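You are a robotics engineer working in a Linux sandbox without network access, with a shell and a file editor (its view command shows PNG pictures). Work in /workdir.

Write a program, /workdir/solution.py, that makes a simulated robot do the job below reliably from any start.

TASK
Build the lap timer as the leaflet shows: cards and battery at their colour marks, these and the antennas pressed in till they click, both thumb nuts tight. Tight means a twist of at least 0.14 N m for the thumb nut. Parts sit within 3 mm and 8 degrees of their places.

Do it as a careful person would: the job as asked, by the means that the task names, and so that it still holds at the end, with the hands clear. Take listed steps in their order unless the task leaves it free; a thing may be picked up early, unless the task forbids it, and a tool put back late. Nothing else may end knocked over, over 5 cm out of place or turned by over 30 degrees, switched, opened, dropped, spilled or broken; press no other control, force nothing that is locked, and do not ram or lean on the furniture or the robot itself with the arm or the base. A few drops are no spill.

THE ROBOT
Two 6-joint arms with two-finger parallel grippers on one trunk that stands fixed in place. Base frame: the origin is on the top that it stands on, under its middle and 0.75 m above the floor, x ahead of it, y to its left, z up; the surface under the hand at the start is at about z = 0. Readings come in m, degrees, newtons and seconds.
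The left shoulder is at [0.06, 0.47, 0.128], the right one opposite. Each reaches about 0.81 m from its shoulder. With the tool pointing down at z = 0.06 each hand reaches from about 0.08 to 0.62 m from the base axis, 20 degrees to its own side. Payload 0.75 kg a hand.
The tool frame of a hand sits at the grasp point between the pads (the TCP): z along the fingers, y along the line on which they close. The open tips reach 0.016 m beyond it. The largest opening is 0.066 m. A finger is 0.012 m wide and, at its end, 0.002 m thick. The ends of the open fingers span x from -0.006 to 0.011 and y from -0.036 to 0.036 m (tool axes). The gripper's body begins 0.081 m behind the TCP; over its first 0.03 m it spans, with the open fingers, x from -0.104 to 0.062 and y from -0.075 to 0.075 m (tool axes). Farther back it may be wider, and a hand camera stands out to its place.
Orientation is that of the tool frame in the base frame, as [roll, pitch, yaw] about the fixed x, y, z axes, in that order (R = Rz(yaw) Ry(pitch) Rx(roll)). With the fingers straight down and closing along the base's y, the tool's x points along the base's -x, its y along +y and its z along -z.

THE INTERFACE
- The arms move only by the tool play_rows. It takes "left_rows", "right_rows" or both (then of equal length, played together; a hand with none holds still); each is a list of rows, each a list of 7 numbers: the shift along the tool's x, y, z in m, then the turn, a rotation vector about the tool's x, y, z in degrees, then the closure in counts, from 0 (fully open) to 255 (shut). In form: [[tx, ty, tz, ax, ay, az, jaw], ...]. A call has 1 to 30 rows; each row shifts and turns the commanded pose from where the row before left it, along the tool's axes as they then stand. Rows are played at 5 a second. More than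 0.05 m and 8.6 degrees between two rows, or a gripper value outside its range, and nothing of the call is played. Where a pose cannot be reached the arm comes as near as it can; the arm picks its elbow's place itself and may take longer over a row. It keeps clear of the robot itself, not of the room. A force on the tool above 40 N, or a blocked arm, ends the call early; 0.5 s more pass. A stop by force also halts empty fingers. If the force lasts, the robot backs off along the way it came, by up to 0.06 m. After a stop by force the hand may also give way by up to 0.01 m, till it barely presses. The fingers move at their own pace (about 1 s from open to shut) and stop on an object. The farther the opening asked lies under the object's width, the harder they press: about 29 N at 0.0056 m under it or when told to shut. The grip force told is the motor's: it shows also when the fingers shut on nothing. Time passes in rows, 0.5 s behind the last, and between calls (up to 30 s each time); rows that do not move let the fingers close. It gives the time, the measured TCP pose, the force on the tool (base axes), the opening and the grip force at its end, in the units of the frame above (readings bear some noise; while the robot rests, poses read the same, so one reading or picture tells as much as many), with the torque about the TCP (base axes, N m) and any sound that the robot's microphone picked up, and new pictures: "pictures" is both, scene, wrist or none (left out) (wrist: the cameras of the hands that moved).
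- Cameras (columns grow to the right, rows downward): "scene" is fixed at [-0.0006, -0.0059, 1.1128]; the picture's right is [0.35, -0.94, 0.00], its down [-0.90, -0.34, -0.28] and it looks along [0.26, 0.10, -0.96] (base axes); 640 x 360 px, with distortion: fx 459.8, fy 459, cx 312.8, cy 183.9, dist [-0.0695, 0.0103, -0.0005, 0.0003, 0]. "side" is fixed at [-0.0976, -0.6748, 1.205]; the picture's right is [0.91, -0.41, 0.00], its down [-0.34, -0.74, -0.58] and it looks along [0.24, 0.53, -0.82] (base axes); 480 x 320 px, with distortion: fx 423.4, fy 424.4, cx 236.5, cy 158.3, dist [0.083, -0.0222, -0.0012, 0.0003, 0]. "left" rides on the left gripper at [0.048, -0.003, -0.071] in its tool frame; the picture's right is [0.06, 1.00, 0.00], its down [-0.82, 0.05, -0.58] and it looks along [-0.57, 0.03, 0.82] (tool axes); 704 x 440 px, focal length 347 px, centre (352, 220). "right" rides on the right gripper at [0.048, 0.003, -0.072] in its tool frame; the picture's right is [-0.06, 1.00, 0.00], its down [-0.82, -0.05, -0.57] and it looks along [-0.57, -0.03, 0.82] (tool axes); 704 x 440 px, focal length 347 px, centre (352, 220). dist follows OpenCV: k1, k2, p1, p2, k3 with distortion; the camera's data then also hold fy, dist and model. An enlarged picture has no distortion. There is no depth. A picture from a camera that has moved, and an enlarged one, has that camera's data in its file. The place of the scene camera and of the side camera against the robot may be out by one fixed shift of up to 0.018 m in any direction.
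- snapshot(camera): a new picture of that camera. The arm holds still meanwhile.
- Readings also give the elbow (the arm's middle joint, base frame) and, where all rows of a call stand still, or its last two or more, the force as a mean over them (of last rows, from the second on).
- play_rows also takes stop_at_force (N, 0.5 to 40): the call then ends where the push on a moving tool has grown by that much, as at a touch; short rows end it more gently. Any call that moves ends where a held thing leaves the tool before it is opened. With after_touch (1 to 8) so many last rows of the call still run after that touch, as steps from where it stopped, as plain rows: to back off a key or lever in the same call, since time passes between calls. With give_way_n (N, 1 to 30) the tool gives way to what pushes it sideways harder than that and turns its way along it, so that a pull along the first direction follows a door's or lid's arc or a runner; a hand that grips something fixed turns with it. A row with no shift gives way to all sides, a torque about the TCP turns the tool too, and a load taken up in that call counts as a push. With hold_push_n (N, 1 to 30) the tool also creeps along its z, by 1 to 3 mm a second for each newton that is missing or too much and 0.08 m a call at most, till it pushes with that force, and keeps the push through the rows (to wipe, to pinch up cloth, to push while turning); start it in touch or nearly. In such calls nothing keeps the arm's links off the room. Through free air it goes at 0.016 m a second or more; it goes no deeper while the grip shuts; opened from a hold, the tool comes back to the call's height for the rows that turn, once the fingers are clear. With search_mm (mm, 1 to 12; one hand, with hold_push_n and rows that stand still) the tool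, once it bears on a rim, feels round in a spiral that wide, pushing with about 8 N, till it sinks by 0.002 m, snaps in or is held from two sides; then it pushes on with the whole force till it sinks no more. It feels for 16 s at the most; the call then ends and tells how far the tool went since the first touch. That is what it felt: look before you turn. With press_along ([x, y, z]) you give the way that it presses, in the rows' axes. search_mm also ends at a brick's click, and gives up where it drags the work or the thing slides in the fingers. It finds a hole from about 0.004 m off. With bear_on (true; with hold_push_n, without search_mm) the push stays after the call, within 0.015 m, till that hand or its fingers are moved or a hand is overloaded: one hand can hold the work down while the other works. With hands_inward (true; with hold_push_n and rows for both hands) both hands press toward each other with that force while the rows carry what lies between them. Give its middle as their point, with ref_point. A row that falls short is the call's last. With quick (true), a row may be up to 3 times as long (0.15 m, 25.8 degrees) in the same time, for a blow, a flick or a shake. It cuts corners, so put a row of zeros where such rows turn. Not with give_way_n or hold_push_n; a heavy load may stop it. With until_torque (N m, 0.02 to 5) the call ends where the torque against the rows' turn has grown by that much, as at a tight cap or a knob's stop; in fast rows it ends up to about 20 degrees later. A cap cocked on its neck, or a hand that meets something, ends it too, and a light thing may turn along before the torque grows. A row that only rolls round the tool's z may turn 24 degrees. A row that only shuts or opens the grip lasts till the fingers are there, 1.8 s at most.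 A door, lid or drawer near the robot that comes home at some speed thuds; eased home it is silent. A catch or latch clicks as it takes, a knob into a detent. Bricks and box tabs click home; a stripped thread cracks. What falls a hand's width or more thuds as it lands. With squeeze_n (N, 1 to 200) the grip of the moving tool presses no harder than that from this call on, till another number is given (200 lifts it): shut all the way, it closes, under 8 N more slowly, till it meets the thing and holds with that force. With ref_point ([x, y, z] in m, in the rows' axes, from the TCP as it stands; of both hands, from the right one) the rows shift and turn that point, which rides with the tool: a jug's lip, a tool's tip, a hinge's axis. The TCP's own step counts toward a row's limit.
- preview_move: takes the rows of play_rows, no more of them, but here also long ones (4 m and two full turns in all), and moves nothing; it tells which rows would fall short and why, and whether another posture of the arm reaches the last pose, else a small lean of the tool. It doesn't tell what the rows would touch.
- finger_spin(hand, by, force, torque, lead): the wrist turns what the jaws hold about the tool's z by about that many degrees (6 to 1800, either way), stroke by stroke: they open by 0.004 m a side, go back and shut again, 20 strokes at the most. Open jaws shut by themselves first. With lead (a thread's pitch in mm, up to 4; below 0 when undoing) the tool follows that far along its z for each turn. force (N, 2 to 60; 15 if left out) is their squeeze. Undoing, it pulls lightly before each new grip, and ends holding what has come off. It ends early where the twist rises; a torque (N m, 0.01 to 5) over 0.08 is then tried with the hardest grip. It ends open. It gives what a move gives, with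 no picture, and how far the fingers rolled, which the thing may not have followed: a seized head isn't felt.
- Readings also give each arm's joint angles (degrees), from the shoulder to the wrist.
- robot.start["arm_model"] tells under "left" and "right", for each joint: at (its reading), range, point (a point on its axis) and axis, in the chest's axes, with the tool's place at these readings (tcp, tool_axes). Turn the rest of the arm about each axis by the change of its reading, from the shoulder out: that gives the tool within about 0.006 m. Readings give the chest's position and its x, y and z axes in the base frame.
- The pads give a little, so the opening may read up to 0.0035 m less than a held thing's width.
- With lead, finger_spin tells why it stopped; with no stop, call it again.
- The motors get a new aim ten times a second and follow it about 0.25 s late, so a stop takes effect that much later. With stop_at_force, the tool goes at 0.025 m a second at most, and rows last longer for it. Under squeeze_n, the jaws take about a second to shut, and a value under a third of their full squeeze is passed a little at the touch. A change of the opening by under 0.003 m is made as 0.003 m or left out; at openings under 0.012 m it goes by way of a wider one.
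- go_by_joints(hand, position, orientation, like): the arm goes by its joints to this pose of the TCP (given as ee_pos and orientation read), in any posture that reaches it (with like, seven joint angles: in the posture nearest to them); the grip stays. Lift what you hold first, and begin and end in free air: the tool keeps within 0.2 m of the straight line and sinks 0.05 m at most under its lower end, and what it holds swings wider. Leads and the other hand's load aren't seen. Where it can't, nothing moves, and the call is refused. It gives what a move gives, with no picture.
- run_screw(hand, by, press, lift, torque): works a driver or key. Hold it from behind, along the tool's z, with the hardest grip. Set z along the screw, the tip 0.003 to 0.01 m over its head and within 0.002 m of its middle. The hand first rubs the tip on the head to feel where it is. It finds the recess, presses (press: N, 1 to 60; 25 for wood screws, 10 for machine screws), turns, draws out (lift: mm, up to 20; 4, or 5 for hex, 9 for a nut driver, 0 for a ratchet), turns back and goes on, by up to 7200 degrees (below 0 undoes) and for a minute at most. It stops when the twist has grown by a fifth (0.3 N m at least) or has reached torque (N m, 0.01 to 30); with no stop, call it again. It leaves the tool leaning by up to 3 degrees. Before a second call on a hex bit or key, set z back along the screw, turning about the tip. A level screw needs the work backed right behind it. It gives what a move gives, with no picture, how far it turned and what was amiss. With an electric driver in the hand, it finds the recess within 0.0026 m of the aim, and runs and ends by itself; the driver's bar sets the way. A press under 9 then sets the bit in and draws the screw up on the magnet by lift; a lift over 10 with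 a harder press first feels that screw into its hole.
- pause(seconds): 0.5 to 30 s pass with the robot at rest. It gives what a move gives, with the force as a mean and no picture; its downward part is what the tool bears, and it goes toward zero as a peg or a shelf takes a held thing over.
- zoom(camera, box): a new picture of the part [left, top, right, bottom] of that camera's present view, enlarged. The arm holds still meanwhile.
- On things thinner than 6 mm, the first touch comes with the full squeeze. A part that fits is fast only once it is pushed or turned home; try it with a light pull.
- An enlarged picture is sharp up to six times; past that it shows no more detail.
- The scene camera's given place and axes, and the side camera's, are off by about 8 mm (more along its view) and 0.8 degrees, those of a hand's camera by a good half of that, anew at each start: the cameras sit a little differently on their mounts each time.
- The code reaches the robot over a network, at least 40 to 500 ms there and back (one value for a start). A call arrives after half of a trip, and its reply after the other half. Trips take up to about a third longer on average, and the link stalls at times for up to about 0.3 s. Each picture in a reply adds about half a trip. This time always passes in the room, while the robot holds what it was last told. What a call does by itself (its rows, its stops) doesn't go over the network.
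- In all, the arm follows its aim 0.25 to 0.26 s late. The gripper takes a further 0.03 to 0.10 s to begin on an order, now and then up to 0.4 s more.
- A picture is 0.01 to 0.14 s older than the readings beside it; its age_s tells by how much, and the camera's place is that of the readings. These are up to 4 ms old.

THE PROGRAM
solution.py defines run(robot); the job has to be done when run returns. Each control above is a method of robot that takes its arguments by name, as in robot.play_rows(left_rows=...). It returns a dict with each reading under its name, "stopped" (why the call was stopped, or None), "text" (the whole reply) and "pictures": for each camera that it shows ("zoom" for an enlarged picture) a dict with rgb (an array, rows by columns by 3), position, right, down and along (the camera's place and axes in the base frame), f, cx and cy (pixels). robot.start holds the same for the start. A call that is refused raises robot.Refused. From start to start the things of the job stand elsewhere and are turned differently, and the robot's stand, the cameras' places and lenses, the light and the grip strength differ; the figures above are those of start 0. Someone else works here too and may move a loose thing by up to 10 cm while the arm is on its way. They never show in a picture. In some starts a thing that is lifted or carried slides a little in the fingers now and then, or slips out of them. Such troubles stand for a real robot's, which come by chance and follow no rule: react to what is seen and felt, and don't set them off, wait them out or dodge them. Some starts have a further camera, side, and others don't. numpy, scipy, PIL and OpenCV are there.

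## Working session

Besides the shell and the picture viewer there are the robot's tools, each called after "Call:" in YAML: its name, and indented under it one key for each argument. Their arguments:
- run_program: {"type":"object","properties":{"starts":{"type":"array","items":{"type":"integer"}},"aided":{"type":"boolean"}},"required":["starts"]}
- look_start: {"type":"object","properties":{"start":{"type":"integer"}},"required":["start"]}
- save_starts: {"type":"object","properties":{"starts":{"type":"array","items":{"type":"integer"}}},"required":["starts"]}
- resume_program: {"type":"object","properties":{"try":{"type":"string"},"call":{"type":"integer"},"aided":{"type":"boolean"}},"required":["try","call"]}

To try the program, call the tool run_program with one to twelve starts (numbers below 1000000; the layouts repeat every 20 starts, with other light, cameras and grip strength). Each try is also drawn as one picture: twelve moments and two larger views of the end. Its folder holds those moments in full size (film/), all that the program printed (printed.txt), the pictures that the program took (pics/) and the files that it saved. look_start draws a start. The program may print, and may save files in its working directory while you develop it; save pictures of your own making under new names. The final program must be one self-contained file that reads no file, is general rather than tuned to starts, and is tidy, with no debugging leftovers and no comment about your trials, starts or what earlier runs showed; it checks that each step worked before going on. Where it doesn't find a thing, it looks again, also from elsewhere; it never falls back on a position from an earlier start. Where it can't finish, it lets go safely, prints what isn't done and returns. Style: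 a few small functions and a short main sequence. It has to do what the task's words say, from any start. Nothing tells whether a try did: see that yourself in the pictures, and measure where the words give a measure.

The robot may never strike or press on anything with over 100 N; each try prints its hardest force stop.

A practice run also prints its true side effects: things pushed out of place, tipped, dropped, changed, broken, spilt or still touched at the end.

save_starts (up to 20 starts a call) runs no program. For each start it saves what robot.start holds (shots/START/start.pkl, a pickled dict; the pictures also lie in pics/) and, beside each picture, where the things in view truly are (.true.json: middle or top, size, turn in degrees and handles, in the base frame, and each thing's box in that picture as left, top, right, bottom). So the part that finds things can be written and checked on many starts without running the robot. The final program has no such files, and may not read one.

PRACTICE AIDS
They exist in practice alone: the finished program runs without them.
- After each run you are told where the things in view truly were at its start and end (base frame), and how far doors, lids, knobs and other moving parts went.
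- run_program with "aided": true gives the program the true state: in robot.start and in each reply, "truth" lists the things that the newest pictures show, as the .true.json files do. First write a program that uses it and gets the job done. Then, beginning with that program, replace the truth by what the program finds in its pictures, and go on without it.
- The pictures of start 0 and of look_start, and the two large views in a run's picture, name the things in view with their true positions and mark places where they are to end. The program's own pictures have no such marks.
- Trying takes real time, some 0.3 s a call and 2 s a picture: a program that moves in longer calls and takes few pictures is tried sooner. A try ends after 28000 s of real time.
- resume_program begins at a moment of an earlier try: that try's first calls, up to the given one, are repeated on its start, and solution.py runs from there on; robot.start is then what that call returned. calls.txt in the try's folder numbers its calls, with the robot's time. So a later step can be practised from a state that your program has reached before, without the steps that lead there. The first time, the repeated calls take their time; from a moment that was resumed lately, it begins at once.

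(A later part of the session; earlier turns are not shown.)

```bash
cd /workdir && cat src/4_parts.py src/5_robot.py
```

```text
# ---------------------------------------------------------------- the parts (origin: middle of the face they sit on)

CARD_SLOTS = {"red": -80, "yellow": -44, "blue": -8, "orange": 28}
SOCKETS, STUDS = (-81, -27, 27, 81), (-112, 112)
PLATE_TOP, BOARD_TOP, HOLDER_TOP, COVER_HEIGHT, STUD_TOP = 16.0, 17.7, 14.0, 39.0, 62.5

MARKS = [patch(72, -38, 17.5, 26, 7.6, "red"),
         *(patch(x, y, 17.5, 20, 8.4, colour) for colour, x in CARD_SLOTS.items() for y in (-36.8, 0.8))]

BASE = [block((-128, 128), (-56, 56), (0, PLATE_TOP - 0.5)), patch(0, -18, 17.1, 208, 48, "green", 4), *MARKS,
        *(disc(x, 38, 16.3, size, colour) for x in SOCKETS for size, colour in ((14.4, "brass"), (5.8, "any"))),
        *(lathe(x, -18, [(4.3, PLATE_TOP), (4.3, STUD_TOP)]) for x in STUDS)]

BATTERY = [block((-11, 11), (-12.4, 22), (0.1, 29.9), "dark", 1.7), block((-11, 11), (-22, -12.4), (0, 30), "red", 1.7),
           *(lathe(0, y, [(size, 0), (size, -6), (size - 1.5, -7)], "brass") for y, size in ((-9.5, 4.1), (9.5, 2.6)))]

COVER = [block((-122, 122), (-29, 29), (0, COVER_HEIGHT), "any", 0.5),
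         *(patch(11 * i, 11 * j, 39.1, 11, 11, "dark", 3.5) for i in range(-7, 8) for j in (-1, 0, 1) if (i + j) % 2),
         *(disc(x, 0, 39.1, 6.1, "any") for x in STUDS)]

NUT = [lathe(0, 0, [(17.8, 0), (18.8, 0.6), (18.8, 11), (18.5, 12.8)], "brass"), disc(0, 0, 12.9, 6.3, "any")]

ANTENNA = [lathe(0, 0, [(16, 49.3), (18, 50.3), (18, 63.3), (13, 66)], "purple"),
           lathe(0, 0, [(5.8, 10.7), (5.8, 49.3)], "dark"), lathe(0, 0, [(11.5, 0), (11.5, 10.7)], "brass"),
           lathe(0, 0, [(4, -8), (4, 0)])]


LEAFLET = [block((-210, 210), (0, 305), (-40, -1)), patch(0, 154, 0, 420, 302, "table", 8).inverted(),
           disc(-114, 129, 0, 24, "tan"), *(disc(x, 80, 0, 7, "purple") for x in (124, 143, 162, 181))]


def card_shape(colour):
    shields = [patch(-side * 11, 0, 4.55, 14, 22, colour).inverted().placed(turn("y", side * np.pi / 2))
               for side in (1, -1)]
    return [block((-4.05, 4.05), (-16.9, 16.9), (0, 30), colour, 0.9), block((-4.5, 4.5), (-11, 11), (-0.5, 18)),
            block((-1.5, 1.5), (-11, 11), (-7, 0)), *shields]


class Grip:
    """A way to hold a part: the tool's pose in the part's axes, the width between the pads and how poor it is."""

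    def __init__(self, tool, width, cost=0.0):
        self.tool, self.width, self.cost = tool, width, cost
        self.opening = min(width + 16 * MM, OPEN)


def grips(point, headings, angles, width, cost=0.0, shallow=0):
    """Grips with the pads at a point; at heading 0 they close along y, and the angle turns the hand about that line."""
    return [Grip(shift(*np.multiply(point, MM)) @ turn("z", heading * DEG) @ turn("y", (180 + angle) * DEG)
                 @ shift(*-PAD) @ shift(z=-shallow * MM), width * MM, cost) for heading in headings for angle in angles]


class Thing:
    """A shape, the poses in which it can rest, its symmetric turns, and its spot: colour, size, x, y, z."""

    def __init__(self, name, shape, rests, spins, spot):
        self.name, self.shape, self.rests = name, shape, rests
        self.colour, self.spot_size, self.spot = spot[0], spot[1] * MM, np.multiply(spot[2:], MM)
        self.spins = turn("z", np.arange(spins) * 2 * np.pi / spins)
        self.low, self.high = extent(shape)
        self.plain = disc(0, 0, 12, 13, None).points if shape is NUT else self.spot[None]
        self.pose, self.placed = None, False


class Part(Thing):
    """A thing with a seat on the base, which it meets at the height rim, lowered from hover above that."""

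    def __init__(self, looks, seat, grips, rim, hover=12, clicks=True, holder=(25, 25)):
        super().__init__(*looks)
        self.seat, self.rim, self.hover = shift(*np.multiply(seat, MM)), rim * MM, hover * MM
        self.grips, self.clicks, self.holder, self.balls = grips, clicks, holder, box_balls(self.low, self.high)
        self.slack = self.shape is NUT

    def done(self):
        return self.placed and not self.slack


def resting(height, axis="y", angle=0):
    return shift(z=height * MM) @ turn(axis, angle * DEG)


ENDS, FACES = (0, 180), (90, -90)
NEAR_UPRIGHT, ASLANT = (0, 15, -15, 30, -30, 45, -45), (60, -60, 90, -90)


def card(colour):
    by_view_of_face = ((0, -15, -30, -45), 0), ((30,), 0.2), ((15, 45), 0.6)
    ways = [grip for angles, cost in by_view_of_face for grip in grips((0, 0, 20), ENDS, angles, 33.8, cost)]
    ways += grips((0, 0, 20), FACES, (0, 15, 30, 45, 60, 90), 9, 0.7)
    ways += grips((0, 0, 20), FACES, (-15, -30, -45, -60, -90), 9, 1.8)
    ways += grips((0, 0, 15), ENDS, (45, -45) + ASLANT, 33.8, 1, 4)
    looks = colour + " card", card_shape(colour), [resting(HOLDER_TOP), resting(4.5, "y", 90)], 2, (colour, 22, 0, 0, 17)
    return Part(looks, (CARD_SLOTS[colour], -18, BOARD_TOP), ways, 7, holder=(62, 25))


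def battery():
    ways = (grips((0, 0, 21), ENDS, NEAR_UPRIGHT, 44, 0.2) + grips((0, 0, 21), FACES, NEAR_UPRIGHT, 22)
            + grips((0, 0, 13), ENDS, ASLANT + (75, -75, 105, -105, 120, -120, 180), 44, 0.5) + grips((0, 0, 13), FACES, ASLANT, 22, 0.5))
    rests = [resting(HOLDER_TOP), resting(30, "y", 180),
             *(resting(height, axis, angle) for height, axis in ((11, "y"), (22, "x")) for angle in (90, -90))]
    return Part(("battery", BATTERY, rests, 1, ("red", 21, 0, -17, 15)), (72, -18, BOARD_TOP), ways, 7)


def cover():
    ways = [grip for x in (0, 10, -10) for grip in grips((x, 0, 28), ENDS, (0, 15, -15, -30, -45), 58, abs(x) / 20)]
    return Part(("cover", COVER, [resting(0)], 2, ("dark", 58, 0, 0, 39)), (0, -18, PLATE_TOP), ways, 10.5, 38, False)


def nut(number):
    looks = f"thumb nut {number + 1}", NUT, [resting(0), resting(10, "y", 90)], 12, ("brass", 19, 0, 0, 6.5)
    return Part(looks, (STUDS[number], -18, PLATE_TOP + COVER_HEIGHT), grips((0, 0, 10), [0], NEAR_UPRIGHT, 20), 7.5,
                clicks=False)


def antenna(number):
    by_view_of_foot = ((0, -15), 0), ((15, -30), 0.5), ((30, 45, -45, *ASLANT), 2)
    ways = [grip for angles, cost in by_view_of_foot for grip in grips((0, 0, 56.5), [0], angles, 18, cost)]
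    ways += grips((0, 0, 5.3), [0], (90, -90), 11.5, 1, 2)
    looks = f"antenna {number + 1}", ANTENNA, [resting(HOLDER_TOP), resting(5.75, "y", 86.3)], 12, ("purple", 19, 0, 0, 57)
    return Part(looks, (SOCKETS[number], 38, PLATE_TOP), ways, 8)
# ---------------------------------------------------------------- what is known of the robot and the work

class Belief:
    """Kalman filter for the errors of arms and cameras, the base's place and the place of the part in work."""

    ARM = np.r_[[2 * DEG] * 6, [2 * MM] * 3, [0.25 * DEG] * 3, [0.5 * MM] * 3, [8 * MM] * 3, [DEG] * 3]
    SLICES = {"left": slice(0, 21), "right": slice(21, 42), "scene": slice(42, 48), "base": slice(48, 51),
              "part": slice(51, 57)}
    PAD_PLAY = np.array([1, 0, 1, 0, 1, 0])

    def __init__(self):
        self.state = np.zeros(57)
        self.doubt = np.diag(np.r_[self.ARM, self.ARM, [12 * MM] * 3, [0.7 * DEG] * 3, np.zeros(9)] ** 2)
        self.follow(np.eye(4), spread(1, 1))

    def of(self, name):
        return self.state[self.SLICES[name]]

    def base(self):
        return shift(*self.of("base")[:2]) @ turn("z", self.of("base")[2])

    def held(self):
        """The part's pose in the axes of the hand that carries it, or else in the room."""
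        return self.before @ from_vec(self.of("part")) @ self.after

    def part(self):
        return self.carrier.pose() @ self.held() if self.carrier else self.held()

    def loosen(self, name, doubt):
        self.doubt[self.SLICES[name], self.SLICES[name]] += doubt

    def restart(self, name, state, doubt):
        where = self.SLICES[name]
        self.state[where], self.doubt[where], self.doubt[:, where] = state, 0, 0
        self.loosen(name, doubt)

    def follow(self, T, doubt):
        """Takes up a loose part; its errors are reckoned along the room's axes."""
        self.carrier, self.before, self.after = None, shift(*T[:3, 3]), frame(T[:3, :3])
        self.restart("part", 0, doubt)

    def drop(self):
        """The part is no longer carried."""
        self.follow(self.part(), spread([1.5, 1.5, 3], 2))

    def hand_to(self, arm, grip):
        """The pads have shut on the part: they centre it and leave it free only in their own plane."""
        before, after = shift(*PAD), inv(grip.tool @ shift(*PAD))
        pose, J, _ = self.predict(lambda: inv(arm.pose() @ before) @ self.part() @ inv(after))
        change = np.eye(len(self.state))
        change[self.SLICES["part"]] = J * self.PAD_PLAY[:, None]
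        self.state[self.SLICES["part"]], self.doubt = to_vec(pose) * self.PAD_PLAY, change @ self.doubt @ change.T
        self.carrier, self.before, self.after = arm, before, after
        self.loosen("part", spread([0.4, 0.15, 0.4], [0.3, 0.6, 0.3]))

    def sliding(self):
        """Covariance of a held part's slide between the pads, which is mostly downward."""
        down = np.r_[self.carrier.pose()[2, :3], 0, 0, 0] * self.PAD_PLAY * MM
        return spread([0.35, 0.05, 0.35], [0.1, 1, 0.1]) + np.outer(down, down)

    def predict(self, function):
        """A pose that depends on the state, its Jacobian and its covariance."""
        kept = self.state

        def at(state):
            self.state = state
            return function()

        J = jacobian(at, kept)
        return at(kept), J, J @ self.doubt @ J.T

    def learn(self, view, shape, function, name=None, jump=None, play=0, least=0.35):
        """Fits a shape whose pose before the camera the function predicts, and tells whether it was seen.

        Where the picture speaks for it, the named part of the state may have jumped, with that covariance."""
        guess, J, doubt = self.predict(function)
        doubt = 1.001 * doubt + view.noise(shape, guess) + play
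        fit = view.best_fit(shape, guess, doubt)
        step = to_vec(inv(guess) @ fit.pose)
        surprised = step @ np.linalg.solve(doubt, step) > 20
        if name and (surprised or fit.share < 0.75):
            wider = doubt + J[:, self.SLICES[name]] @ jump @ J[:, self.SLICES[name]].T
            other = view.best_fit(shape, guess, wider)
            if other.good(least) and other.hits > (0.95 if surprised else 1.25) * fit.hits:
                self.loosen(name, jump)
                fit, doubt = other, wider
        if fit.good(least):
            gain = self.doubt @ J.T @ inv(doubt)
            self.state = self.state + gain @ to_vec(inv(guess) @ fit.pose)
            self.doubt = self.doubt - gain @ (doubt - fit.doubt) @ gain.T
        return fit.good(least)

    def touch(self, height):
        """The part has been felt to bear at this height; what the cameras got wrong in depth is put right."""
        pose, J, _ = self.predict(self.part)
        row = pose[2, :3] @ J[:3]
        self.state = self.state + self.doubt @ row / (row @ self.doubt @ row + (0.5 * MM) ** 2) * (height - pose[2, 3])


# ---------------------------------------------------------------- arms

FRICTION = np.array([0.3, 0.57, 0.53, 0.17, 0.2, 0.35]) * DEG
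SAG = np.array([0, 2.1, 2.0, 3.0, 2.4, 0]) * DEG
STIFFNESS = np.array([80, 250, 235, 43, 68, 10.0])
PARKED = np.array([0, -42, 113, 0, 109, 0]) * DEG


class Arm:
    """One arm. Poses are true ones; q holds the joints as read, aim the joints as commanded."""

    def __init__(self, cell, name):
        self.cell, self.name, self.mirror = cell, name, -1 if name == "left" else 1
        self.shoulder = shift(0.06, -self.mirror * 0.47, 0.128)
        self.read(cell.robot.start)
        self.lens = View(cell.robot.start["pictures"][name])
        self.mount = inv(self.told_pose(self.q)) @ self.lens.told_pose
        self.aim, self.jaw = self.q, 0

    def read(self, reply):
        axes = Rotation.from_euler("xyz", reply[self.name + "_orientation"], degrees=True).as_matrix()
        q = joints_for(self.mirror, inv(self.shoulder) @ frame(axes, reply[self.name + "_ee_pos"]))
        rounded = np.delete(reply[self.name + "_joint angles"], 2) * DEG
        self.q = q if abs(q - rounded).max() < DEG else rounded
        self.opening = reply[self.name + "_gripper_width"]

    def told_pose(self, q):
        return self.shoulder @ links(self.mirror, q)[2]

    def pose(self, q=None):
        error = self.cell.belief.of(self.name)
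        tool = links(self.mirror, (self.q if q is None else q) + error[:6])[2]
        return self.shoulder @ from_vec(error[6:12]) @ tool @ shift(*error[12:15])

    def solve(self, T):
        error = self.cell.belief.of(self.name)
        return joints_for(self.mirror, inv(self.shoulder @ from_vec(error[6:12])) @ T @ shift(*-error[12:15])) - error[:6]

    def eye(self):
        """The camera's pose in the tool's axes."""
        return self.mount @ from_vec(self.cell.belief.of(self.name)[15:])

    def camera(self):
        return self.pose() @ self.eye()

    def balls(self, q, opening):
        wrist = links(self.mirror, q)[1]
        forearm = np.array([(-x, 0, 0, 40 * MM) for x in np.linspace(0.06, FOREARM, 5)])
        forearm = carry(self.shoulder @ wrist, forearm)
        return np.concatenate([carry(self.pose(q), hand_balls(opening)), forearm], -2)

    def backed(self, q, distance, way=UP):
        """The joints with the tool moved that way, or else with the arm leant back."""
        T = self.pose(q)
        straight = self.solve(shift(*way * distance) @ T)
        if in_range(straight) and abs(straight - q).max() < 1:
            return straight
        return q - np.eye(6)[1] * distance / max(norm((T - self.shoulder)[:2, 3]), 0.3)

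    def levers(self, q, point=(0, 0, 0)):
        """How fast a point of the tool rises with each joint."""
        heights = (self.pose(q + 1e-5 * np.eye(7, 6)) @ np.r_[point, 1])[:, 2]
        return (heights[:6] - heights[6]) / 1e-5

    def aim_for(self, goal, way):
        """The aim at which joints that come this way, dragged by friction and weight, rest at the goal."""
        return goal + FRICTION * np.clip(way / (0.3 * DEG), -1, 1) + SAG * self.levers(goal)

    def check(self, reply):
        if reply["stopped"]:
            self.aim = self.q
            raise Failed(reply["stopped"])

    def go(self, aim):
        """Goes by the joints, or in rows where that is refused, as close to the other hand."""
        if not np.isfinite(aim).all():
            raise Failed("a pose is out of reach")
        T = self.told_pose(aim)
        try:
            reply = self.cell.call("go_by_joints", hand=self.name, position=T[:3, 3].tolist(),
                                   orientation=Rotation.from_matrix(T[:3, :3]).as_euler("xyz", degrees=True).tolist(),
                                   like=np.insert(aim / DEG, 2, 0).tolist())
        except Failed:
            return self.ease_to(aim)
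        self.aim = aim
        self.check(reply)

    def move(self, goal):
        self.go(self.aim_for(goal, goal - self.q))

    def relax(self):
        self.move(self.q)

    def play(self, rows, **options):
        return self.cell.call("play_rows", **{self.name + "_rows": [[*row, self.jaw] for row in rows]}, **options)

    def ease_to(self, aim):
        """Shifts the aim evenly and waits a moment."""
        if not np.isfinite(aim).all():
            raise Failed("a pose is out of reach")
        poses = self.told_pose(np.linspace(self.aim, aim, int(np.clip(abs(aim - self.aim).max() / DEG, 6, 29))))
        rows = [(to_vec(inv(a) @ b) / [1, 1, 1, DEG, DEG, DEG]).tolist() for a, b in zip(poses, poses[1:])]
        reply = self.play(rows + [[0] * 6] * 2)
        self.aim = aim
        self.check(reply)

    def drag(self, T):
        """Pulls harder and harder till a load that holds back has followed to a pose."""
        self.relax()
        for _ in range(7):
            self.ease_to(self.aim + 0.6 * (self.solve(T) - self.q))
            if norm((self.pose() - T)[:3, 3]) < 3 * MM:
                break

    def grip(self, opening, squeeze=200):
        self.jaw = int(np.clip(255 * (1 - opening / OPEN), 0, 255))
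        self.play([[0] * 6], squeeze_n=squeeze)


class Approach:
    """Brings the tool to one spot time after time with each joint from the same side, and learns what is amiss."""

    def __init__(self, arm, away):
        self.arm, self.trim, self.landings = arm, np.zeros(6), 0
        self.idle = abs(away) < 0.35 * DEG
        self.side = np.where(self.idle | (away < 0), -1, 1)
        self.away = np.where(self.idle, 0, self.side * np.maximum(abs(away), 0.8 * DEG))

    def aim(self, T):
        return self.arm.aim_for(self.arm.solve(T), -self.side) + self.trim

    def land(self, T):
        arm, start = self.arm, self.arm.solve(T) + self.away
        if norm((arm.pose() - arm.pose(start))[:3, 3]) > 6 * MM:
            arm.move(start)
        arm.move(start + self.idle * self.side * 0.7 * DEG)
        arm.go(self.aim(T) + self.away)
        arm.go(self.aim(T))

    def settle(self, T, tolerance, tries=4):
        """Lands till the tool is blocked or within the tolerance, which is looser in height; returns the miss."""
        for _ in range(tries):
            self.land(T)
            self.landings += 1
            self.trim += (self.arm.solve(T) - self.arm.q).clip(-DEG / 2, DEG / 2) / min(self.landings + 0.2, 2)
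            miss = norm((self.arm.pose() - T)[:3, 3] * [1, 1, 0.6])
            if miss < tolerance or miss > 10 * MM:
                break
        return miss

    def press(self, T, point, force):
        """Loads the soft joints so that a point of the tool pushes straight down and nothing pushes sideways."""
        self.arm.ease_to(self.aim(T) - force * self.arm.levers(self.arm.q, point) / STIFFNESS)
```

```bash
cd /workdir && cat src/6_planning.py src/7_cell.py
```

```text
# ---------------------------------------------------------------- planning

ROBOT_FEET = np.array([(0, 0, 46, 72),
                       *((60, y, radius, top) for y in (470, -470) for radius, top in ((108, 85), (70, 160)))]) * MM
FIXTURES = [(np.eye(4), (-300, -27, 0), (27, 27, 1000)),
            *((shift(y=y), (-900, -200, 0), (900, 200, 150)) for y in (0.82, -0.82))]


class Room:
    """Bodies that the arms and their loads keep clear of."""

    def __init__(self, cell, without, with_base=True):
        base = cell.belief.base()
        boxes = [*FIXTURES, *cell.holders.values()]
        boxes += [(pose, part.low / MM, part.high / MM) for part, pose in cell.known(without)
                  if with_base or not part.placed]
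        if with_base:
            boxes += [(base, (-128, -56, 0), (128, 56, BOARD_TOP))]
        if not cell.cover.placed:
            boxes += [(base @ shift(x * MM, -18 * MM), (-3, -3, 0), (3, 3, STUD_TOP)) for x in STUDS]
        self.boxes = [(inv(T @ shift(*np.add(low, high) * MM / 2)), np.subtract(high, low) * MM / 2)
                      for T, low, high in boxes]

    def gaps(self, balls):
        """The least gap from each set of balls to the table and to each body, body by body."""
        centres, radii = balls[..., :3], balls[..., 3]
        beyond = itertools.chain((abs(apply(back, centres)) - half for back, half in self.boxes),
                                 (np.stack([norm(centres[..., :2] - foot[:2], axis=-1), centres[..., 2]], -1) - foot[2:]
                                  for foot in ROBOT_FEET))
        return np.array([(centres[..., 2] - radii).min(-1),
                         *((norm(b.clip(0), axis=-1) + b.max(-1).clip(max=0) - radii).min(-1) for b in beyond)])


def strain(q):
    """The cost of postures: it rises at full stretch and near the joints' limits, and is infinite beyond them."""
    margin, stretch = np.minimum(q - JOINT_LOW, JOINT_HIGH - q), ramp(q[..., 2], 62 * DEG, JOINT_LOW[2])
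    return np.where(in_range(q), (ramp(margin, 12 * DEG, 0) ** 2).sum(-1) + 10 * stretch**2, np.inf)


def tucked(q):
    return np.r_[q[0], PARKED[1:5], q[5]]


def load_balls(cell, arm, q):
    """Balls for an arm and for what it carries."""
    balls = arm.balls(q, arm.opening)
    if cell.belief.carrier is not arm:
        return balls
    return np.concatenate([balls, carry(arm.pose(q) @ cell.belief.held(), cell.work.balls)], -2)


def route(cell, arm, goal):
    """The way to the goal, as postures, that is short and keeps well clear."""
    room, start, other = Room(cell, cell.work if cell.belief.carrier else None), arm.q, cell.other(arm)

    def cost(stops):
        q = np.vstack([np.linspace(a, b, 2 + int(abs(b - a).max() / (3 * DEG))) for a, b in zip([start] + stops, stops)])
        balls = load_balls(cell, arm, q)
        gap = np.minimum(room.gaps(balls).min(0), gap_between(balls, other.balls(other.q, other.opening)))
        if gap.min() < min(gap[0], gap[-1], 5 * MM) - 3 * MM:
            return np.inf
        steps = norm(np.diff(balls[..., :3], axis=0), axis=-1).max(1)
        return 0.03 * len(stops) + steps @ (1 + 30 * ramp(gap[1:], 30 * MM, 0) ** 2)

    def at_level(q, level):
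        return [arm.backed(q, level - arm.pose(q)[2, 3])] if level > arm.pose(q)[2, 3] + 10 * MM else []

    in_the_open = [arm.solve(shift(0.25, -arm.mirror * y, 0.19) @ DOWN)[:5] for y in (0.05, 0.25)]
    middles = [[], [tucked(start)], [tucked(goal)], [tucked(start), tucked(goal)],
               *([np.r_[q, start[5]], np.r_[q, goal[5]]] for q in in_the_open)]
    ways = [at_level(start, level) + middle + at_level(goal, level) + [goal] for level in (0, 0.09, 0.13, 0.18)
            for middle in middles]
    costs = [cost(stops) for stops in ways]
    if np.isinf(min(costs)):
        raise Failed("there is no clear way for the arm")
    return ways[np.argmin(costs)]


def viewpoints(cell, arm, point, distance, count):
    """Postures, as unlike each other as may be, in which the hand's camera looks down at a point."""
    round_ = turn("z", np.arange(12) * np.pi / 6)
    slants = (round_[:, None] @ turn("y", np.array([0, 15, 30, 45]) * DEG)).reshape(-1, 1, 4, 4)
    cameras = shift(*point) @ slants @ round_ @ DOWN @ shift(z=-distance)
    q = arm.solve(cameras.reshape(-1, 4, 4) @ inv(arm.eye()))
    q = q[(strain(q) < 0.5) & (abs(q[:, 3]) < 60 * DEG)]
    q = q[Room(cell, None).gaps(arm.balls(q, OPEN)).min(0) > 45 * MM]
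    chosen = list(q[np.argsort(arm.pose(q)[:, 2, 2] + (arm.pose(q) @ arm.eye())[:, 2, 2])[:1]])
    while 0 < len(chosen) < count:
        chosen.append(q[norm((q[:, None] - chosen) * [1, 1, 1, 1, 1, 0.4], axis=2).min(1).argmax()])
    return chosen


class Planner:
    """Chooses hand and grip for a part, and what to do with it once it is held."""

    DETOUR = 3
    MEETINGS = np.array([frame(axes, (x, 0, 0.2)) for x in (0.22, 0.3)
                         for axes in Rotation.random(1500, random_state=0).as_matrix()])

    def __init__(self, cell, part):
        self.cell, self.part, self.room = cell, part, Room(cell, part)
        self.stopover_cost = self.DETOUR * (3 if part.clicks else 1)
        self.seating = {(arm, grip): self.seating_effort(arm, grip) for arm in cell.arms for grip in part.grips}

    def seating_effort(self, arm, grip):
        seats = self.cell.belief.base() @ self.part.seat @ shift(z=3 * MM) @ self.part.spins
        return self.effort(arm, grip, seats, self.part.rim + self.part.hover + 2 * MM)

    def effort(self, arm, grip, poses, lift=25 * MM):
        """How awkward it is to hold the part at each pose and to lift it straight up from there."""
        T = poses @ grip.tool
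        q = arm.solve(np.array([T, shift(z=lift) @ T]))
        cost = (strain(q).mean(0) + (np.arccos(-T[:, 2, 2].clip(-1, 1)) / (45 * DEG)) ** 2 + ramp(T[:, 2, 0], 0, -1)
                + (norm((T - arm.shoulder)[:, :2, 3], axis=1) / 0.7) ** 2 + grip.cost)
        cost[abs(T[:, 2, 1]) > 0.4] = np.inf
        able = np.isfinite(cost)
        if able.any():
            gaps = self.room.gaps(arm.balls(q[:, able], grip.opening)).min(1)
            cost[able] += np.where(gaps.min(0) > 0, 2 * (ramp(gaps, 10 * MM, 0) ** 2).sum(0), np.inf)
        return cost

    def first_hold(self):
        """The arm, the grip and the part's pose, turned to suit that grip."""
        poses = self.part.pose @ self.part.spins
        efforts = {hold: self.effort(*hold, poses) for hold in self.seating}
        costs = {hold: effort.min() + self.seating[hold].min() for hold, effort in efforts.items()}
        for hold in sorted(efforts, key=lambda hold: efforts[hold].min()):
            if efforts[hold].min() + self.DETOUR < min(costs.values()):
                costs[hold] = efforts[hold].min() + self.onward(*hold)[0]
        best = min(costs, key=costs.get)
        if np.isinf(costs[best]):
            for grip in self.part.grips:
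                grip.opening = max(grip.opening - 3 * MM, grip.width + 7 * MM)
            raise Failed(f"no hand can take the {self.part.name} to its place")
        return *best, poses[efforts[best].argmin()]

    def onward(self, arm, grip):
        """The cheapest next step with the part held so: its cost, its action and that action's arguments."""
        seating = self.seating_effort(arm, grip)
        options = [(seating.min(), insert, (arm, self.part.spins[seating.argmin()]))]
        if seating.min() > self.DETOUR and self.part.clicks:
            options += self.handovers(arm, grip)
        if min(option[0] for option in options) > self.stopover_cost:
            options += self.stopovers(arm, grip)
        return min(options, key=lambda option: option[0])

    def handovers(self, giver, grip):
        taker, options = self.cell.other(giver), []
        for new in sorted(self.part.grips, key=lambda new: self.seating[taker, new].min())[:16]:
            T = inv(grip.tool) @ self.part.spins @ new.tool
            gaps = np.min([gap_between(carry(T @ shift(z=-back), hand_balls(width)), hand_balls(grip.opening))
                           for width, back in ((new.width, 0), (new.opening, 0), (new.opening, 15 * MM))], 0)
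            cost = self.DETOUR + self.seating[taker, new].min() + 3 * ramp(gaps.max(), 10 * MM, 0) ** 2
            if gaps.max() > 2 * MM:
                options.append((cost, hand_over, (giver, new, self.part.spins[gaps.argmax()])))
        return options

    def meeting(self, giver, held, tool):
        """The giver's posture for a handover; held is the part in its hand, tool the taker's in the part's axes."""
        taker = self.cell.other(giver)
        a, b = giver.solve(self.MEETINGS @ inv(held)), taker.solve(self.MEETINGS @ tool)
        cost = strain(a) + strain(b) + strain(taker.solve(self.MEETINGS @ tool @ shift(z=-60 * MM)))
        cost += np.nan_to_num(a[:, 3] ** 2 + b[:, 3] ** 2 + 0.1 * (a[:, 5] ** 2 + b[:, 5] ** 2))
        for k in np.argsort(cost)[:40]:
            if np.isfinite(cost[k]) and self.room.gaps(np.vstack([giver.balls(a[k], OPEN),
                                                                  taker.balls(b[k], OPEN)])).min() > 30 * MM:
                return a[k]
        raise Failed("the hands have no place to meet")

    def free_spots(self, axes):
        """Free places on the table for the part, tilted like these axes and turned any way."""
        balls = carry(frame(axes), self.part.balls)
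        grid = np.array([shift(x, y, -balls[:, 2].min()) for x in np.arange(0.14, 0.5, 0.02)
                         for y in np.arange(-0.3, 0.31, 0.02)])
        poses = (grid[:, None] @ turn("z", np.arange(24) * np.pi / 12)).reshape(-1, 4, 4)
        lower = balls[balls[:, 2] < balls[:, 2].min() + 15 * MM]
        return poses[self.room.gaps(carry(poses, lower))[1:].min(0) > 15 * MM] @ frame(axes)

    def spots(self):
        return self.free_spots(np.eye(3))

    def from_spots(self):
        holds = sorted(self.seating, key=lambda hold: self.seating[hold].min())[:4]
        return np.min([self.effort(*hold, self.spots) + self.seating[hold].min() for hold in holds], 0)

    def stopovers(self, arm, grip):
        best = np.argsort(self.from_spots)[:400]
        costs = self.stopover_cost + self.effort(arm, grip, self.spots[best]) - grip.cost + self.from_spots[best]
        return [(costs.min(), set_down, (arm, self.spots[best[costs.argmin()]]))] if len(best) else []
# ---------------------------------------------------------------- the workplace

BASE_CREEP = np.diag([MM, MM, 0.5 * DEG]) ** 2
NEARER = np.diag([0.2, 0.2, 0.2, 1])


class Cell:
    """The robot, the parts and all that is known of them."""

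    def __init__(self, robot):
        self.robot, self.belief, self.heard = robot, Belief(), ""
        self.scene_size = robot.start["pictures"]["scene"]["rgb"].shape[:2]
        self.arms = [Arm(self, "left"), Arm(self, "right")]
        self.leaflet = Thing("leaflet", LEAFLET, [resting(0, "x", 61)], 1, ("tan", 20, -114, 129, 0))
        self.cover = cover()
        self.parts = [*map(card, CARD_SLOTS), battery(), self.cover, *map(nut, range(2)), *map(antenna, range(4))]
        self.base_found, self.base_home, self.holders, self.work, self.grip = False, None, {}, None, None
        self.decoys = []

    def call(self, control, **arguments):
        try:
            reply = getattr(self.robot, control)(**arguments)
        except self.robot.Refused as refusal:
            raise Failed(str(refusal))
        if "left_ee_pos" in reply:
            for arm in self.arms:
                arm.read(reply)
        self.heard += reply.get("heard", "")
        return reply

    def other(self, arm):
        return self.arms[arm is self.arms[0]]

    def place_of(self, part):
        if part is self.work and self.belief.carrier:
            return self.belief.part()
        return self.belief.base() @ part.seat if part.placed and self.base_found else part.pose

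    def present_grip(self):
        """The grip as it is now, after any sliding in the fingers."""
        return Grip(inv(self.belief.held()), self.grip.width, self.grip.cost)

    def missing(self):
        return [part for part in self.parts if not part.placed and self.place_of(part) is None]

    def note_holders(self):
        """Boxes that take in the holders, from the parts that stand in them."""
        for part in self.parts:
            if part.pose is not None and np.allclose(part.pose[2, 2:], [1, HOLDER_TOP * MM]):
                x, y = part.holder
                self.holders[part] = part.pose, (-x, -y, -HOLDER_TOP), (x, y, 0)

    def known(self, without):
        places = ((part, self.place_of(part)) for part in (self.leaflet, *self.parts) if part is not without)
        return [(part, pose) for part, pose in places if pose is not None]

    def platforms(self):
        """The boxes, in mm, on which a thing may come to lie."""
        base = self.belief.base()
        return [*self.holders.values(), (base, (-128, -56, 0), (128, 56, PLATE_TOP))] + self.cover.placed * [
            (base @ self.cover.seat, self.cover.low / MM, self.cover.high / MM)]

    def floor_under(self, eye, way):
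        """The height of the surface that bears a small thing seen that way."""
        floors = [0]
        for T, low, high in self.platforms():
            top = T[2, 3] + high[2] * MM
            x, y, _ = apply(inv(T), eye + way * (top + 6 * MM - eye[2]) / way[2]) / MM
            floors.append(top * (low[0] < x < high[0] and low[1] < y < high[1]))
        return max(floors)

    def travel(self, arm, goal):
        if not np.isfinite(goal).all():
            raise Failed("a pose is out of reach")
        for stop in route(self, arm, goal):
            for q in np.linspace(arm.q, stop, 2 + int(abs((stop - arm.q) * [1, 1, 1, 1, 1, 0.4]).max()))[1:]:
                arm.move(q)

    def park(self, arm):
        if abs(arm.q - PARKED)[:5].max() > 5 * DEG:
            self.travel(arm, PARKED)

    def look(self, arm):
        return View(arm.play([[0] * 6], pictures="wrist")["pictures"][arm.name])

    def screen(self, view, camera, without, marks=()):
        """Tells a view what may hide things from it, and before which marks of the base no border can be told."""
        things = [(arm.pose() @ shift(y=side * arm.opening / 2), FINGERS[side]) for arm in self.arms for side in (1, -1)]
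        things += [(pose, part.shape) for part, pose in self.known(without)]
        masks = [block(*(np.transpose(extent([mark])) / MM + [-1, 1])) for mark in marks]
        view.screen([(inv(camera) @ pose, shape) for pose, shape in things]
                    + [(NEARER @ inv(camera) @ self.belief.base(), masks)])

    def showing(self, arm, q):
        """How many border points of the base the hand's camera would have in view in a posture."""
        present, arm.q = arm.q, q
        self.screen(arm.lens, arm.camera(), None)
        points, _, _ = arm.lens.samples(BASE, inv(arm.camera()) @ self.belief.base())
        arm.q = present
        return len(points)

    def see_base(self, arm, view):
        """Updates the base's place, by its own marks and by the cover once that is on; tells whether it was seen."""
        def before_camera(seat=np.eye(4)):
            return lambda: inv(arm.camera()) @ self.belief.base() @ seat

        self.belief.loosen("base", BASE_CREEP)
        seen = False
        if self.cover.placed:
            self.screen(view, arm.camera(), self.cover)
            seen = self.belief.learn(view, COVER, before_camera(self.cover.seat), "base", 36 * BASE_CREEP,
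                                     spread(0.7, 0.3))
        self.screen(view, arm.camera(), None)
        return self.belief.learn(view, BASE, before_camera(), "base", (9 if seen else 36) * BASE_CREEP) or seen

    def see_work(self, arm, view):
        """Updates the place of the part in work, be it in a hand or lying about."""
        belief, part, jump, least = self.belief, self.work, spread([8, 8, 3], [4, 4, 10]), 0.47
        if belief.carrier:
            belief.loosen("part", belief.sliding())
            jump, least = 25 * belief.sliding() + spread(0, [0, 9, 0]), 0.35
        self.screen(view, arm.camera(), part, [mark for mark in MARKS if mark.colour == part.colour])
        play = spread(0, 1.7 * MM / norm(part.high - part.low) / DEG)
        if not belief.learn(view, part.shape, lambda: inv(arm.camera()) @ belief.part(), "part", jump, play, least):
            self.decoys.append((part.colour, belief.part()[:2, 3]))
            raise Failed(f"the {part.name} is not where it was")
```

```bash
cd /workdir && cat src/8_finding.py src/A_main.py
```

```text
# ---------------------------------------------------------------- finding things

NUDGES = np.array(list(itertools.product((-4, 0, 4), repeat=2)))
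LOOKOUTS = (0.2, 0.12), (0.36, 0.33), (0.17, 0.3), (0.36, 0.1)


def levelled(rgb):
    """A picture with its brightness bent so that the table has a middle tone."""
    value, table = rgb.max(2) / 255, likeness(rgb / 255, "table") > 0.5
    power = np.clip(np.log(0.62) / np.log(0.99 * np.median(value[table])), 0.7, 1.8) if table.mean() > 0.03 else 1
    return np.float32(rgb * np.maximum(value, 0.02)[..., None] ** (power - 1))


def overview(cell):
    """The scene camera's picture, enlarged piece by piece and put together."""
    height, width = cell.scene_size
    boxes = [[i * width // 3, j * height // 3, (i + 1) * width // 3, (j + 1) * height // 3]
             for i in range(3) for j in range(3)]
    tiles = [cell.call("zoom", camera="scene", box=box)["pictures"]["zoom"] for box in boxes]
    middle = tiles[4]
    whole = dict(middle, rgb=np.zeros((3 * height, 3 * width, 3), np.float32), cx=middle["cx"] + width,
                 cy=middle["cy"] + height)
    for tile in tiles:
        scale = whole["f"] / tile["f"]
        x, y = (whole[c] - 0.5 - scale * (tile[c] - 0.5) for c in ("cx", "cy"))
        cv2.warpAffine(levelled(tile["rgb"]), np.array([[scale, 0, x], [0, scale, y]]), (3 * width, 3 * height),
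                       whole["rgb"], borderMode=cv2.BORDER_TRANSPARENT)
    return View(whole)


def rests_along(thing, eye, ray, floor):
    """The poses, sorted by how it rests, that a thing may have if its spot of colour lies on a ray."""
    step = np.clip(12 * MM / norm(thing.high - thing.low), 3 * DEG, 15 * DEG)
    for rest in thing.rests:
        upright = rest[2, 2] > 0.99
        headings = turn("z", np.arange(0, 2 * np.pi / len(thing.spins) ** upright, step))
        poses = shift(z=max(floor - upright * rest[2, 3], 0)) @ headings @ rest
        spots = (poses @ np.r_[thing.spot, 1])[:, :3]
        poses[:, :3, 3] += eye + ray * (spots[:, 2:] - eye[2]) / ray[2] - spots
        yield poses


def find(cell, view, camera, thing):
    """Where a thing rests, judged from the spots of its colour that no known thing explains; or None."""
    def merit(pose):
        score, most = view.match(thing.shape, inv(camera) @ pose, NUDGES)
        return score.max() / (most + 30)

    def refined(guess):
        axes = np.kron(np.eye(2), guess[:3, :3])
        fit = view.best_fit(thing.shape, inv(camera) @ guess, axes.T @ spread([6, 6, 2], [1, 1, 6]) @ axes)
        pose = camera @ fit.pose
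        level = shift(*pose[:2, 3], guess[2, 3]) @ turn("z", heading_of(pose @ inv(guess))) @ frame(guess[:3, :3])
        refuted = any(name == thing.colour and norm(place - pose[:2, 3]) < 25 * MM for name, place in cell.decoys)
        against = 0.22 * refuted + 0.35 * ramp(view.mottle(fit.pose, thing.plain), 0.05, 0.12)
        return merit(pose) + fit.hits / (fit.count + 30) + 0.05 * (guess[2, 2] > 0.99) - against, level

    eye, guesses, loose = camera[:3, 3], [], isinstance(thing, Part)
    marks = apply(inv(camera) @ cell.belief.base(), [piece.points.mean(0) for piece in BASE[2:-2]])
    cell.screen(view, camera, thing)
    for ray, angle in view.spots(thing.colour, thing.spot_size / eye[2]):
        way = camera[:3, :3] @ ray
        if way[2] > -0.1:
            continue
        floor = cell.floor_under(eye, way) if loose else 0
        distance = (max(thing.rests[0][2, 3], floor) + thing.rests[0][2, :3] @ thing.spot - eye[2]) / way[2]
        x, y, _ = eye + way * distance
        explained = (view.hidden(ray[None] * (distance + 4 * MM))[0]
                     or loose and norm(marks - ray * marks[:, 2:], axis=1).min() < 5 * MM)
        if -0.1 < x < 0.85 and abs(y) < 0.62 and 0.55 < angle * distance / thing.spot_size < 1.9 and not explained:
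            guesses += [max(poses, key=merit) for poses in rests_along(thing, eye, way, floor)]
    quality, pose = max(map(refined, sorted(guesses, key=merit)[-10:]), key=lambda option: option[0], default=(0, None))
    return pose if quality > 0.54 else None


def find_base(cell, view, camera):
    """Finds the base together with the parts on it; the cover looks alike both ways, so then its heading is kept."""
    placed = [part for part in cell.parts if part.placed]
    spots = [("blue", 14, CARD_SLOTS["blue"], 0.8, BOARD_TOP)]
    spots += [(part.colour, part.spot_size / MM, *apply(part.seat, part.spot) / MM) for part in placed[:6]]
    shape = BASE + [piece.placed(part.seat) for part in placed for piece in part.shape]
    pose = find(cell, view, camera(), Thing("base", shape, [resting(0)], 1, spots[-1]))
    if pose is not None:
        if cell.cover.placed and np.cos(heading_of(pose) - heading_of(cell.belief.base())) < 0:
            pose = pose @ cell.cover.seat @ cell.cover.spins[1] @ inv(cell.cover.seat)
        if norm(apply(pose - cell.belief.base(), BASE[0].corners), axis=1).max() > 8 * MM:
            cell.belief.restart("base", [*pose[:2, 3], heading_of(pose)], 900 * BASE_CREEP)
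        cell.belief.loosen("base", 4 * BASE_CREEP)
        cell.belief.learn(view, shape, lambda: inv(camera()) @ cell.belief.base())
    cell.base_found = pose is not None


def search(cell, view, camera):
    """Looks in one view for each thing whose place is not known; camera gives the view's pose."""
    if cell.leaflet.pose is None:
        cell.leaflet.pose = find(cell, view, camera(), cell.leaflet)
    if not cell.base_found:
        find_base(cell, view, camera)
    for part in cell.missing() if cell.base_found else ():
        part.pose = find(cell, view, camera(), part)


def take_nearest_first(cell):
    """Sorts the places of parts that are alike, so that one that has fallen on the base is cleared away first."""
    for shape in (NUT, ANTENNA):
        alike = [part for part in cell.parts if part.shape is shape and not part.placed and part.pose is not None]
        poses = sorted((part.pose for part in alike), key=lambda pose: norm((pose - cell.belief.base())[:2, 3]))
        for part, pose in zip(alike, poses):
            part.pose = pose


def survey(cell):
    """Finds everything afresh: with the scene camera, and what that leaves open with the hands' cameras."""
    for arm in cell.arms:
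        cell.park(arm)
    view, cell.base_found = overview(cell), False
    for thing in (cell.leaflet, *cell.parts):
        thing.pose = None
    search(cell, view, lambda: view.told_pose @ from_vec(cell.belief.of("scene")))
    for (x, y), arm in itertools.product(LOOKOUTS, cell.arms):
        if cell.missing() or not cell.base_found:
            for q in viewpoints(cell, arm, (x, -arm.mirror * y, 0), 0.33, 1):
                cell.travel(arm, q)
                search(cell, cell.look(arm), arm.camera)
                cell.park(arm)
    if not cell.base_found:
        raise Failed("the base is not to be seen")
    if cell.missing():
        cell.decoys.clear()
    take_nearest_first(cell)
    cell.note_holders()


def calibrate(cell):
    """Learns the errors of both arms and their cameras from the fingers and from views of the base."""
    survey(cell)
    for arm in cell.arms:
        cell.belief.learn(cell.look(arm), finger_edges(arm.opening), lambda: inv(arm.eye()))
        for q in viewpoints(cell, arm, apply(cell.belief.base(), [0, 0, BOARD_TOP * MM]), 0.21, 5):
            cell.travel(arm, q)
            if not cell.see_base(arm, cell.look(arm)):
                raise Failed("the base is not where it was")
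        cell.park(arm)
    cell.base_home = cell.belief.base()
# ---------------------------------------------------------------- the job

def advance(cell, part):
    """Takes the next step that brings a part nearer to its place."""
    carrier = cell.belief.carrier
    if part.placed:
        return tighten(cell)
    if not carrier:
        if part.pose is None:
            raise Failed(f"the {part.name} is not to be seen")
        return take(cell, *Planner(cell, part).first_hold())
    cost, action, arguments = Planner(cell, part).onward(carrier, cell.present_grip())
    if np.isinf(cost):
        lay_down(cell, carrier)
        raise Failed(f"the {part.name} has to be taken anew")
    action(cell, *arguments)


def stand_back(cell):
    """Takes the strain off both arms, opens hands that carry nothing and draws them back."""
    belief = cell.belief
    if belief.carrier and not holds(belief.carrier, cell.grip):
        belief.drop()
    for arm in sorted(cell.arms, key=lambda arm: arm is belief.carrier):
        if abs(arm.q - PARKED)[:5].max() > 5 * DEG:
            arm.relax()
            if arm is not belief.carrier:
                arm.grip(arm.opening + 10 * MM)
            arm.move(arm.backed(arm.q, 40 * MM, UP if arm is belief.carrier else -arm.pose()[:3, 2]))


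def fit(cell, part):
    """Brings one part to its place; after a mishap it looks at everything anew and goes on from there."""
    mishaps = 0
    while not part.done():
        cell.work = part
        try:
            if mishaps:
                stand_back(cell)
                survey(cell)
            while not part.done():
                advance(cell, part)
        except Failed as trouble:
            print(f"{part.name}: {trouble}")
            if cell.grip:
                cell.grip.cost += mishaps
            mishaps += 1
            if mishaps > 7:
                raise


def give_up(cell):
    stand_back(cell)
    if cell.belief.carrier:
        lay_down(cell, cell.belief.carrier)


def attempt(step, *arguments):
    try:
        step(*arguments)
    except Failed as trouble:
        print(trouble)
        return False
    return True


def build(cell):
    for arm in cell.arms:
        arm.move(tucked(arm.q))
        arm.move(PARKED)
    if not any(attempt(calibrate, cell) for _ in range(3)):
        raise Failed("the arms could not take their bearings")
    survey(cell)
    for part in cell.parts:
        fit(cell, part)


def run(robot):
    cell = Cell(robot)
    if not attempt(build, cell):
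        attempt(give_up, cell)
        print("Not done:", ", ".join(part.name for part in cell.parts if not part.done()))
    for arm in cell.arms:
        attempt(cell.park, arm)
```

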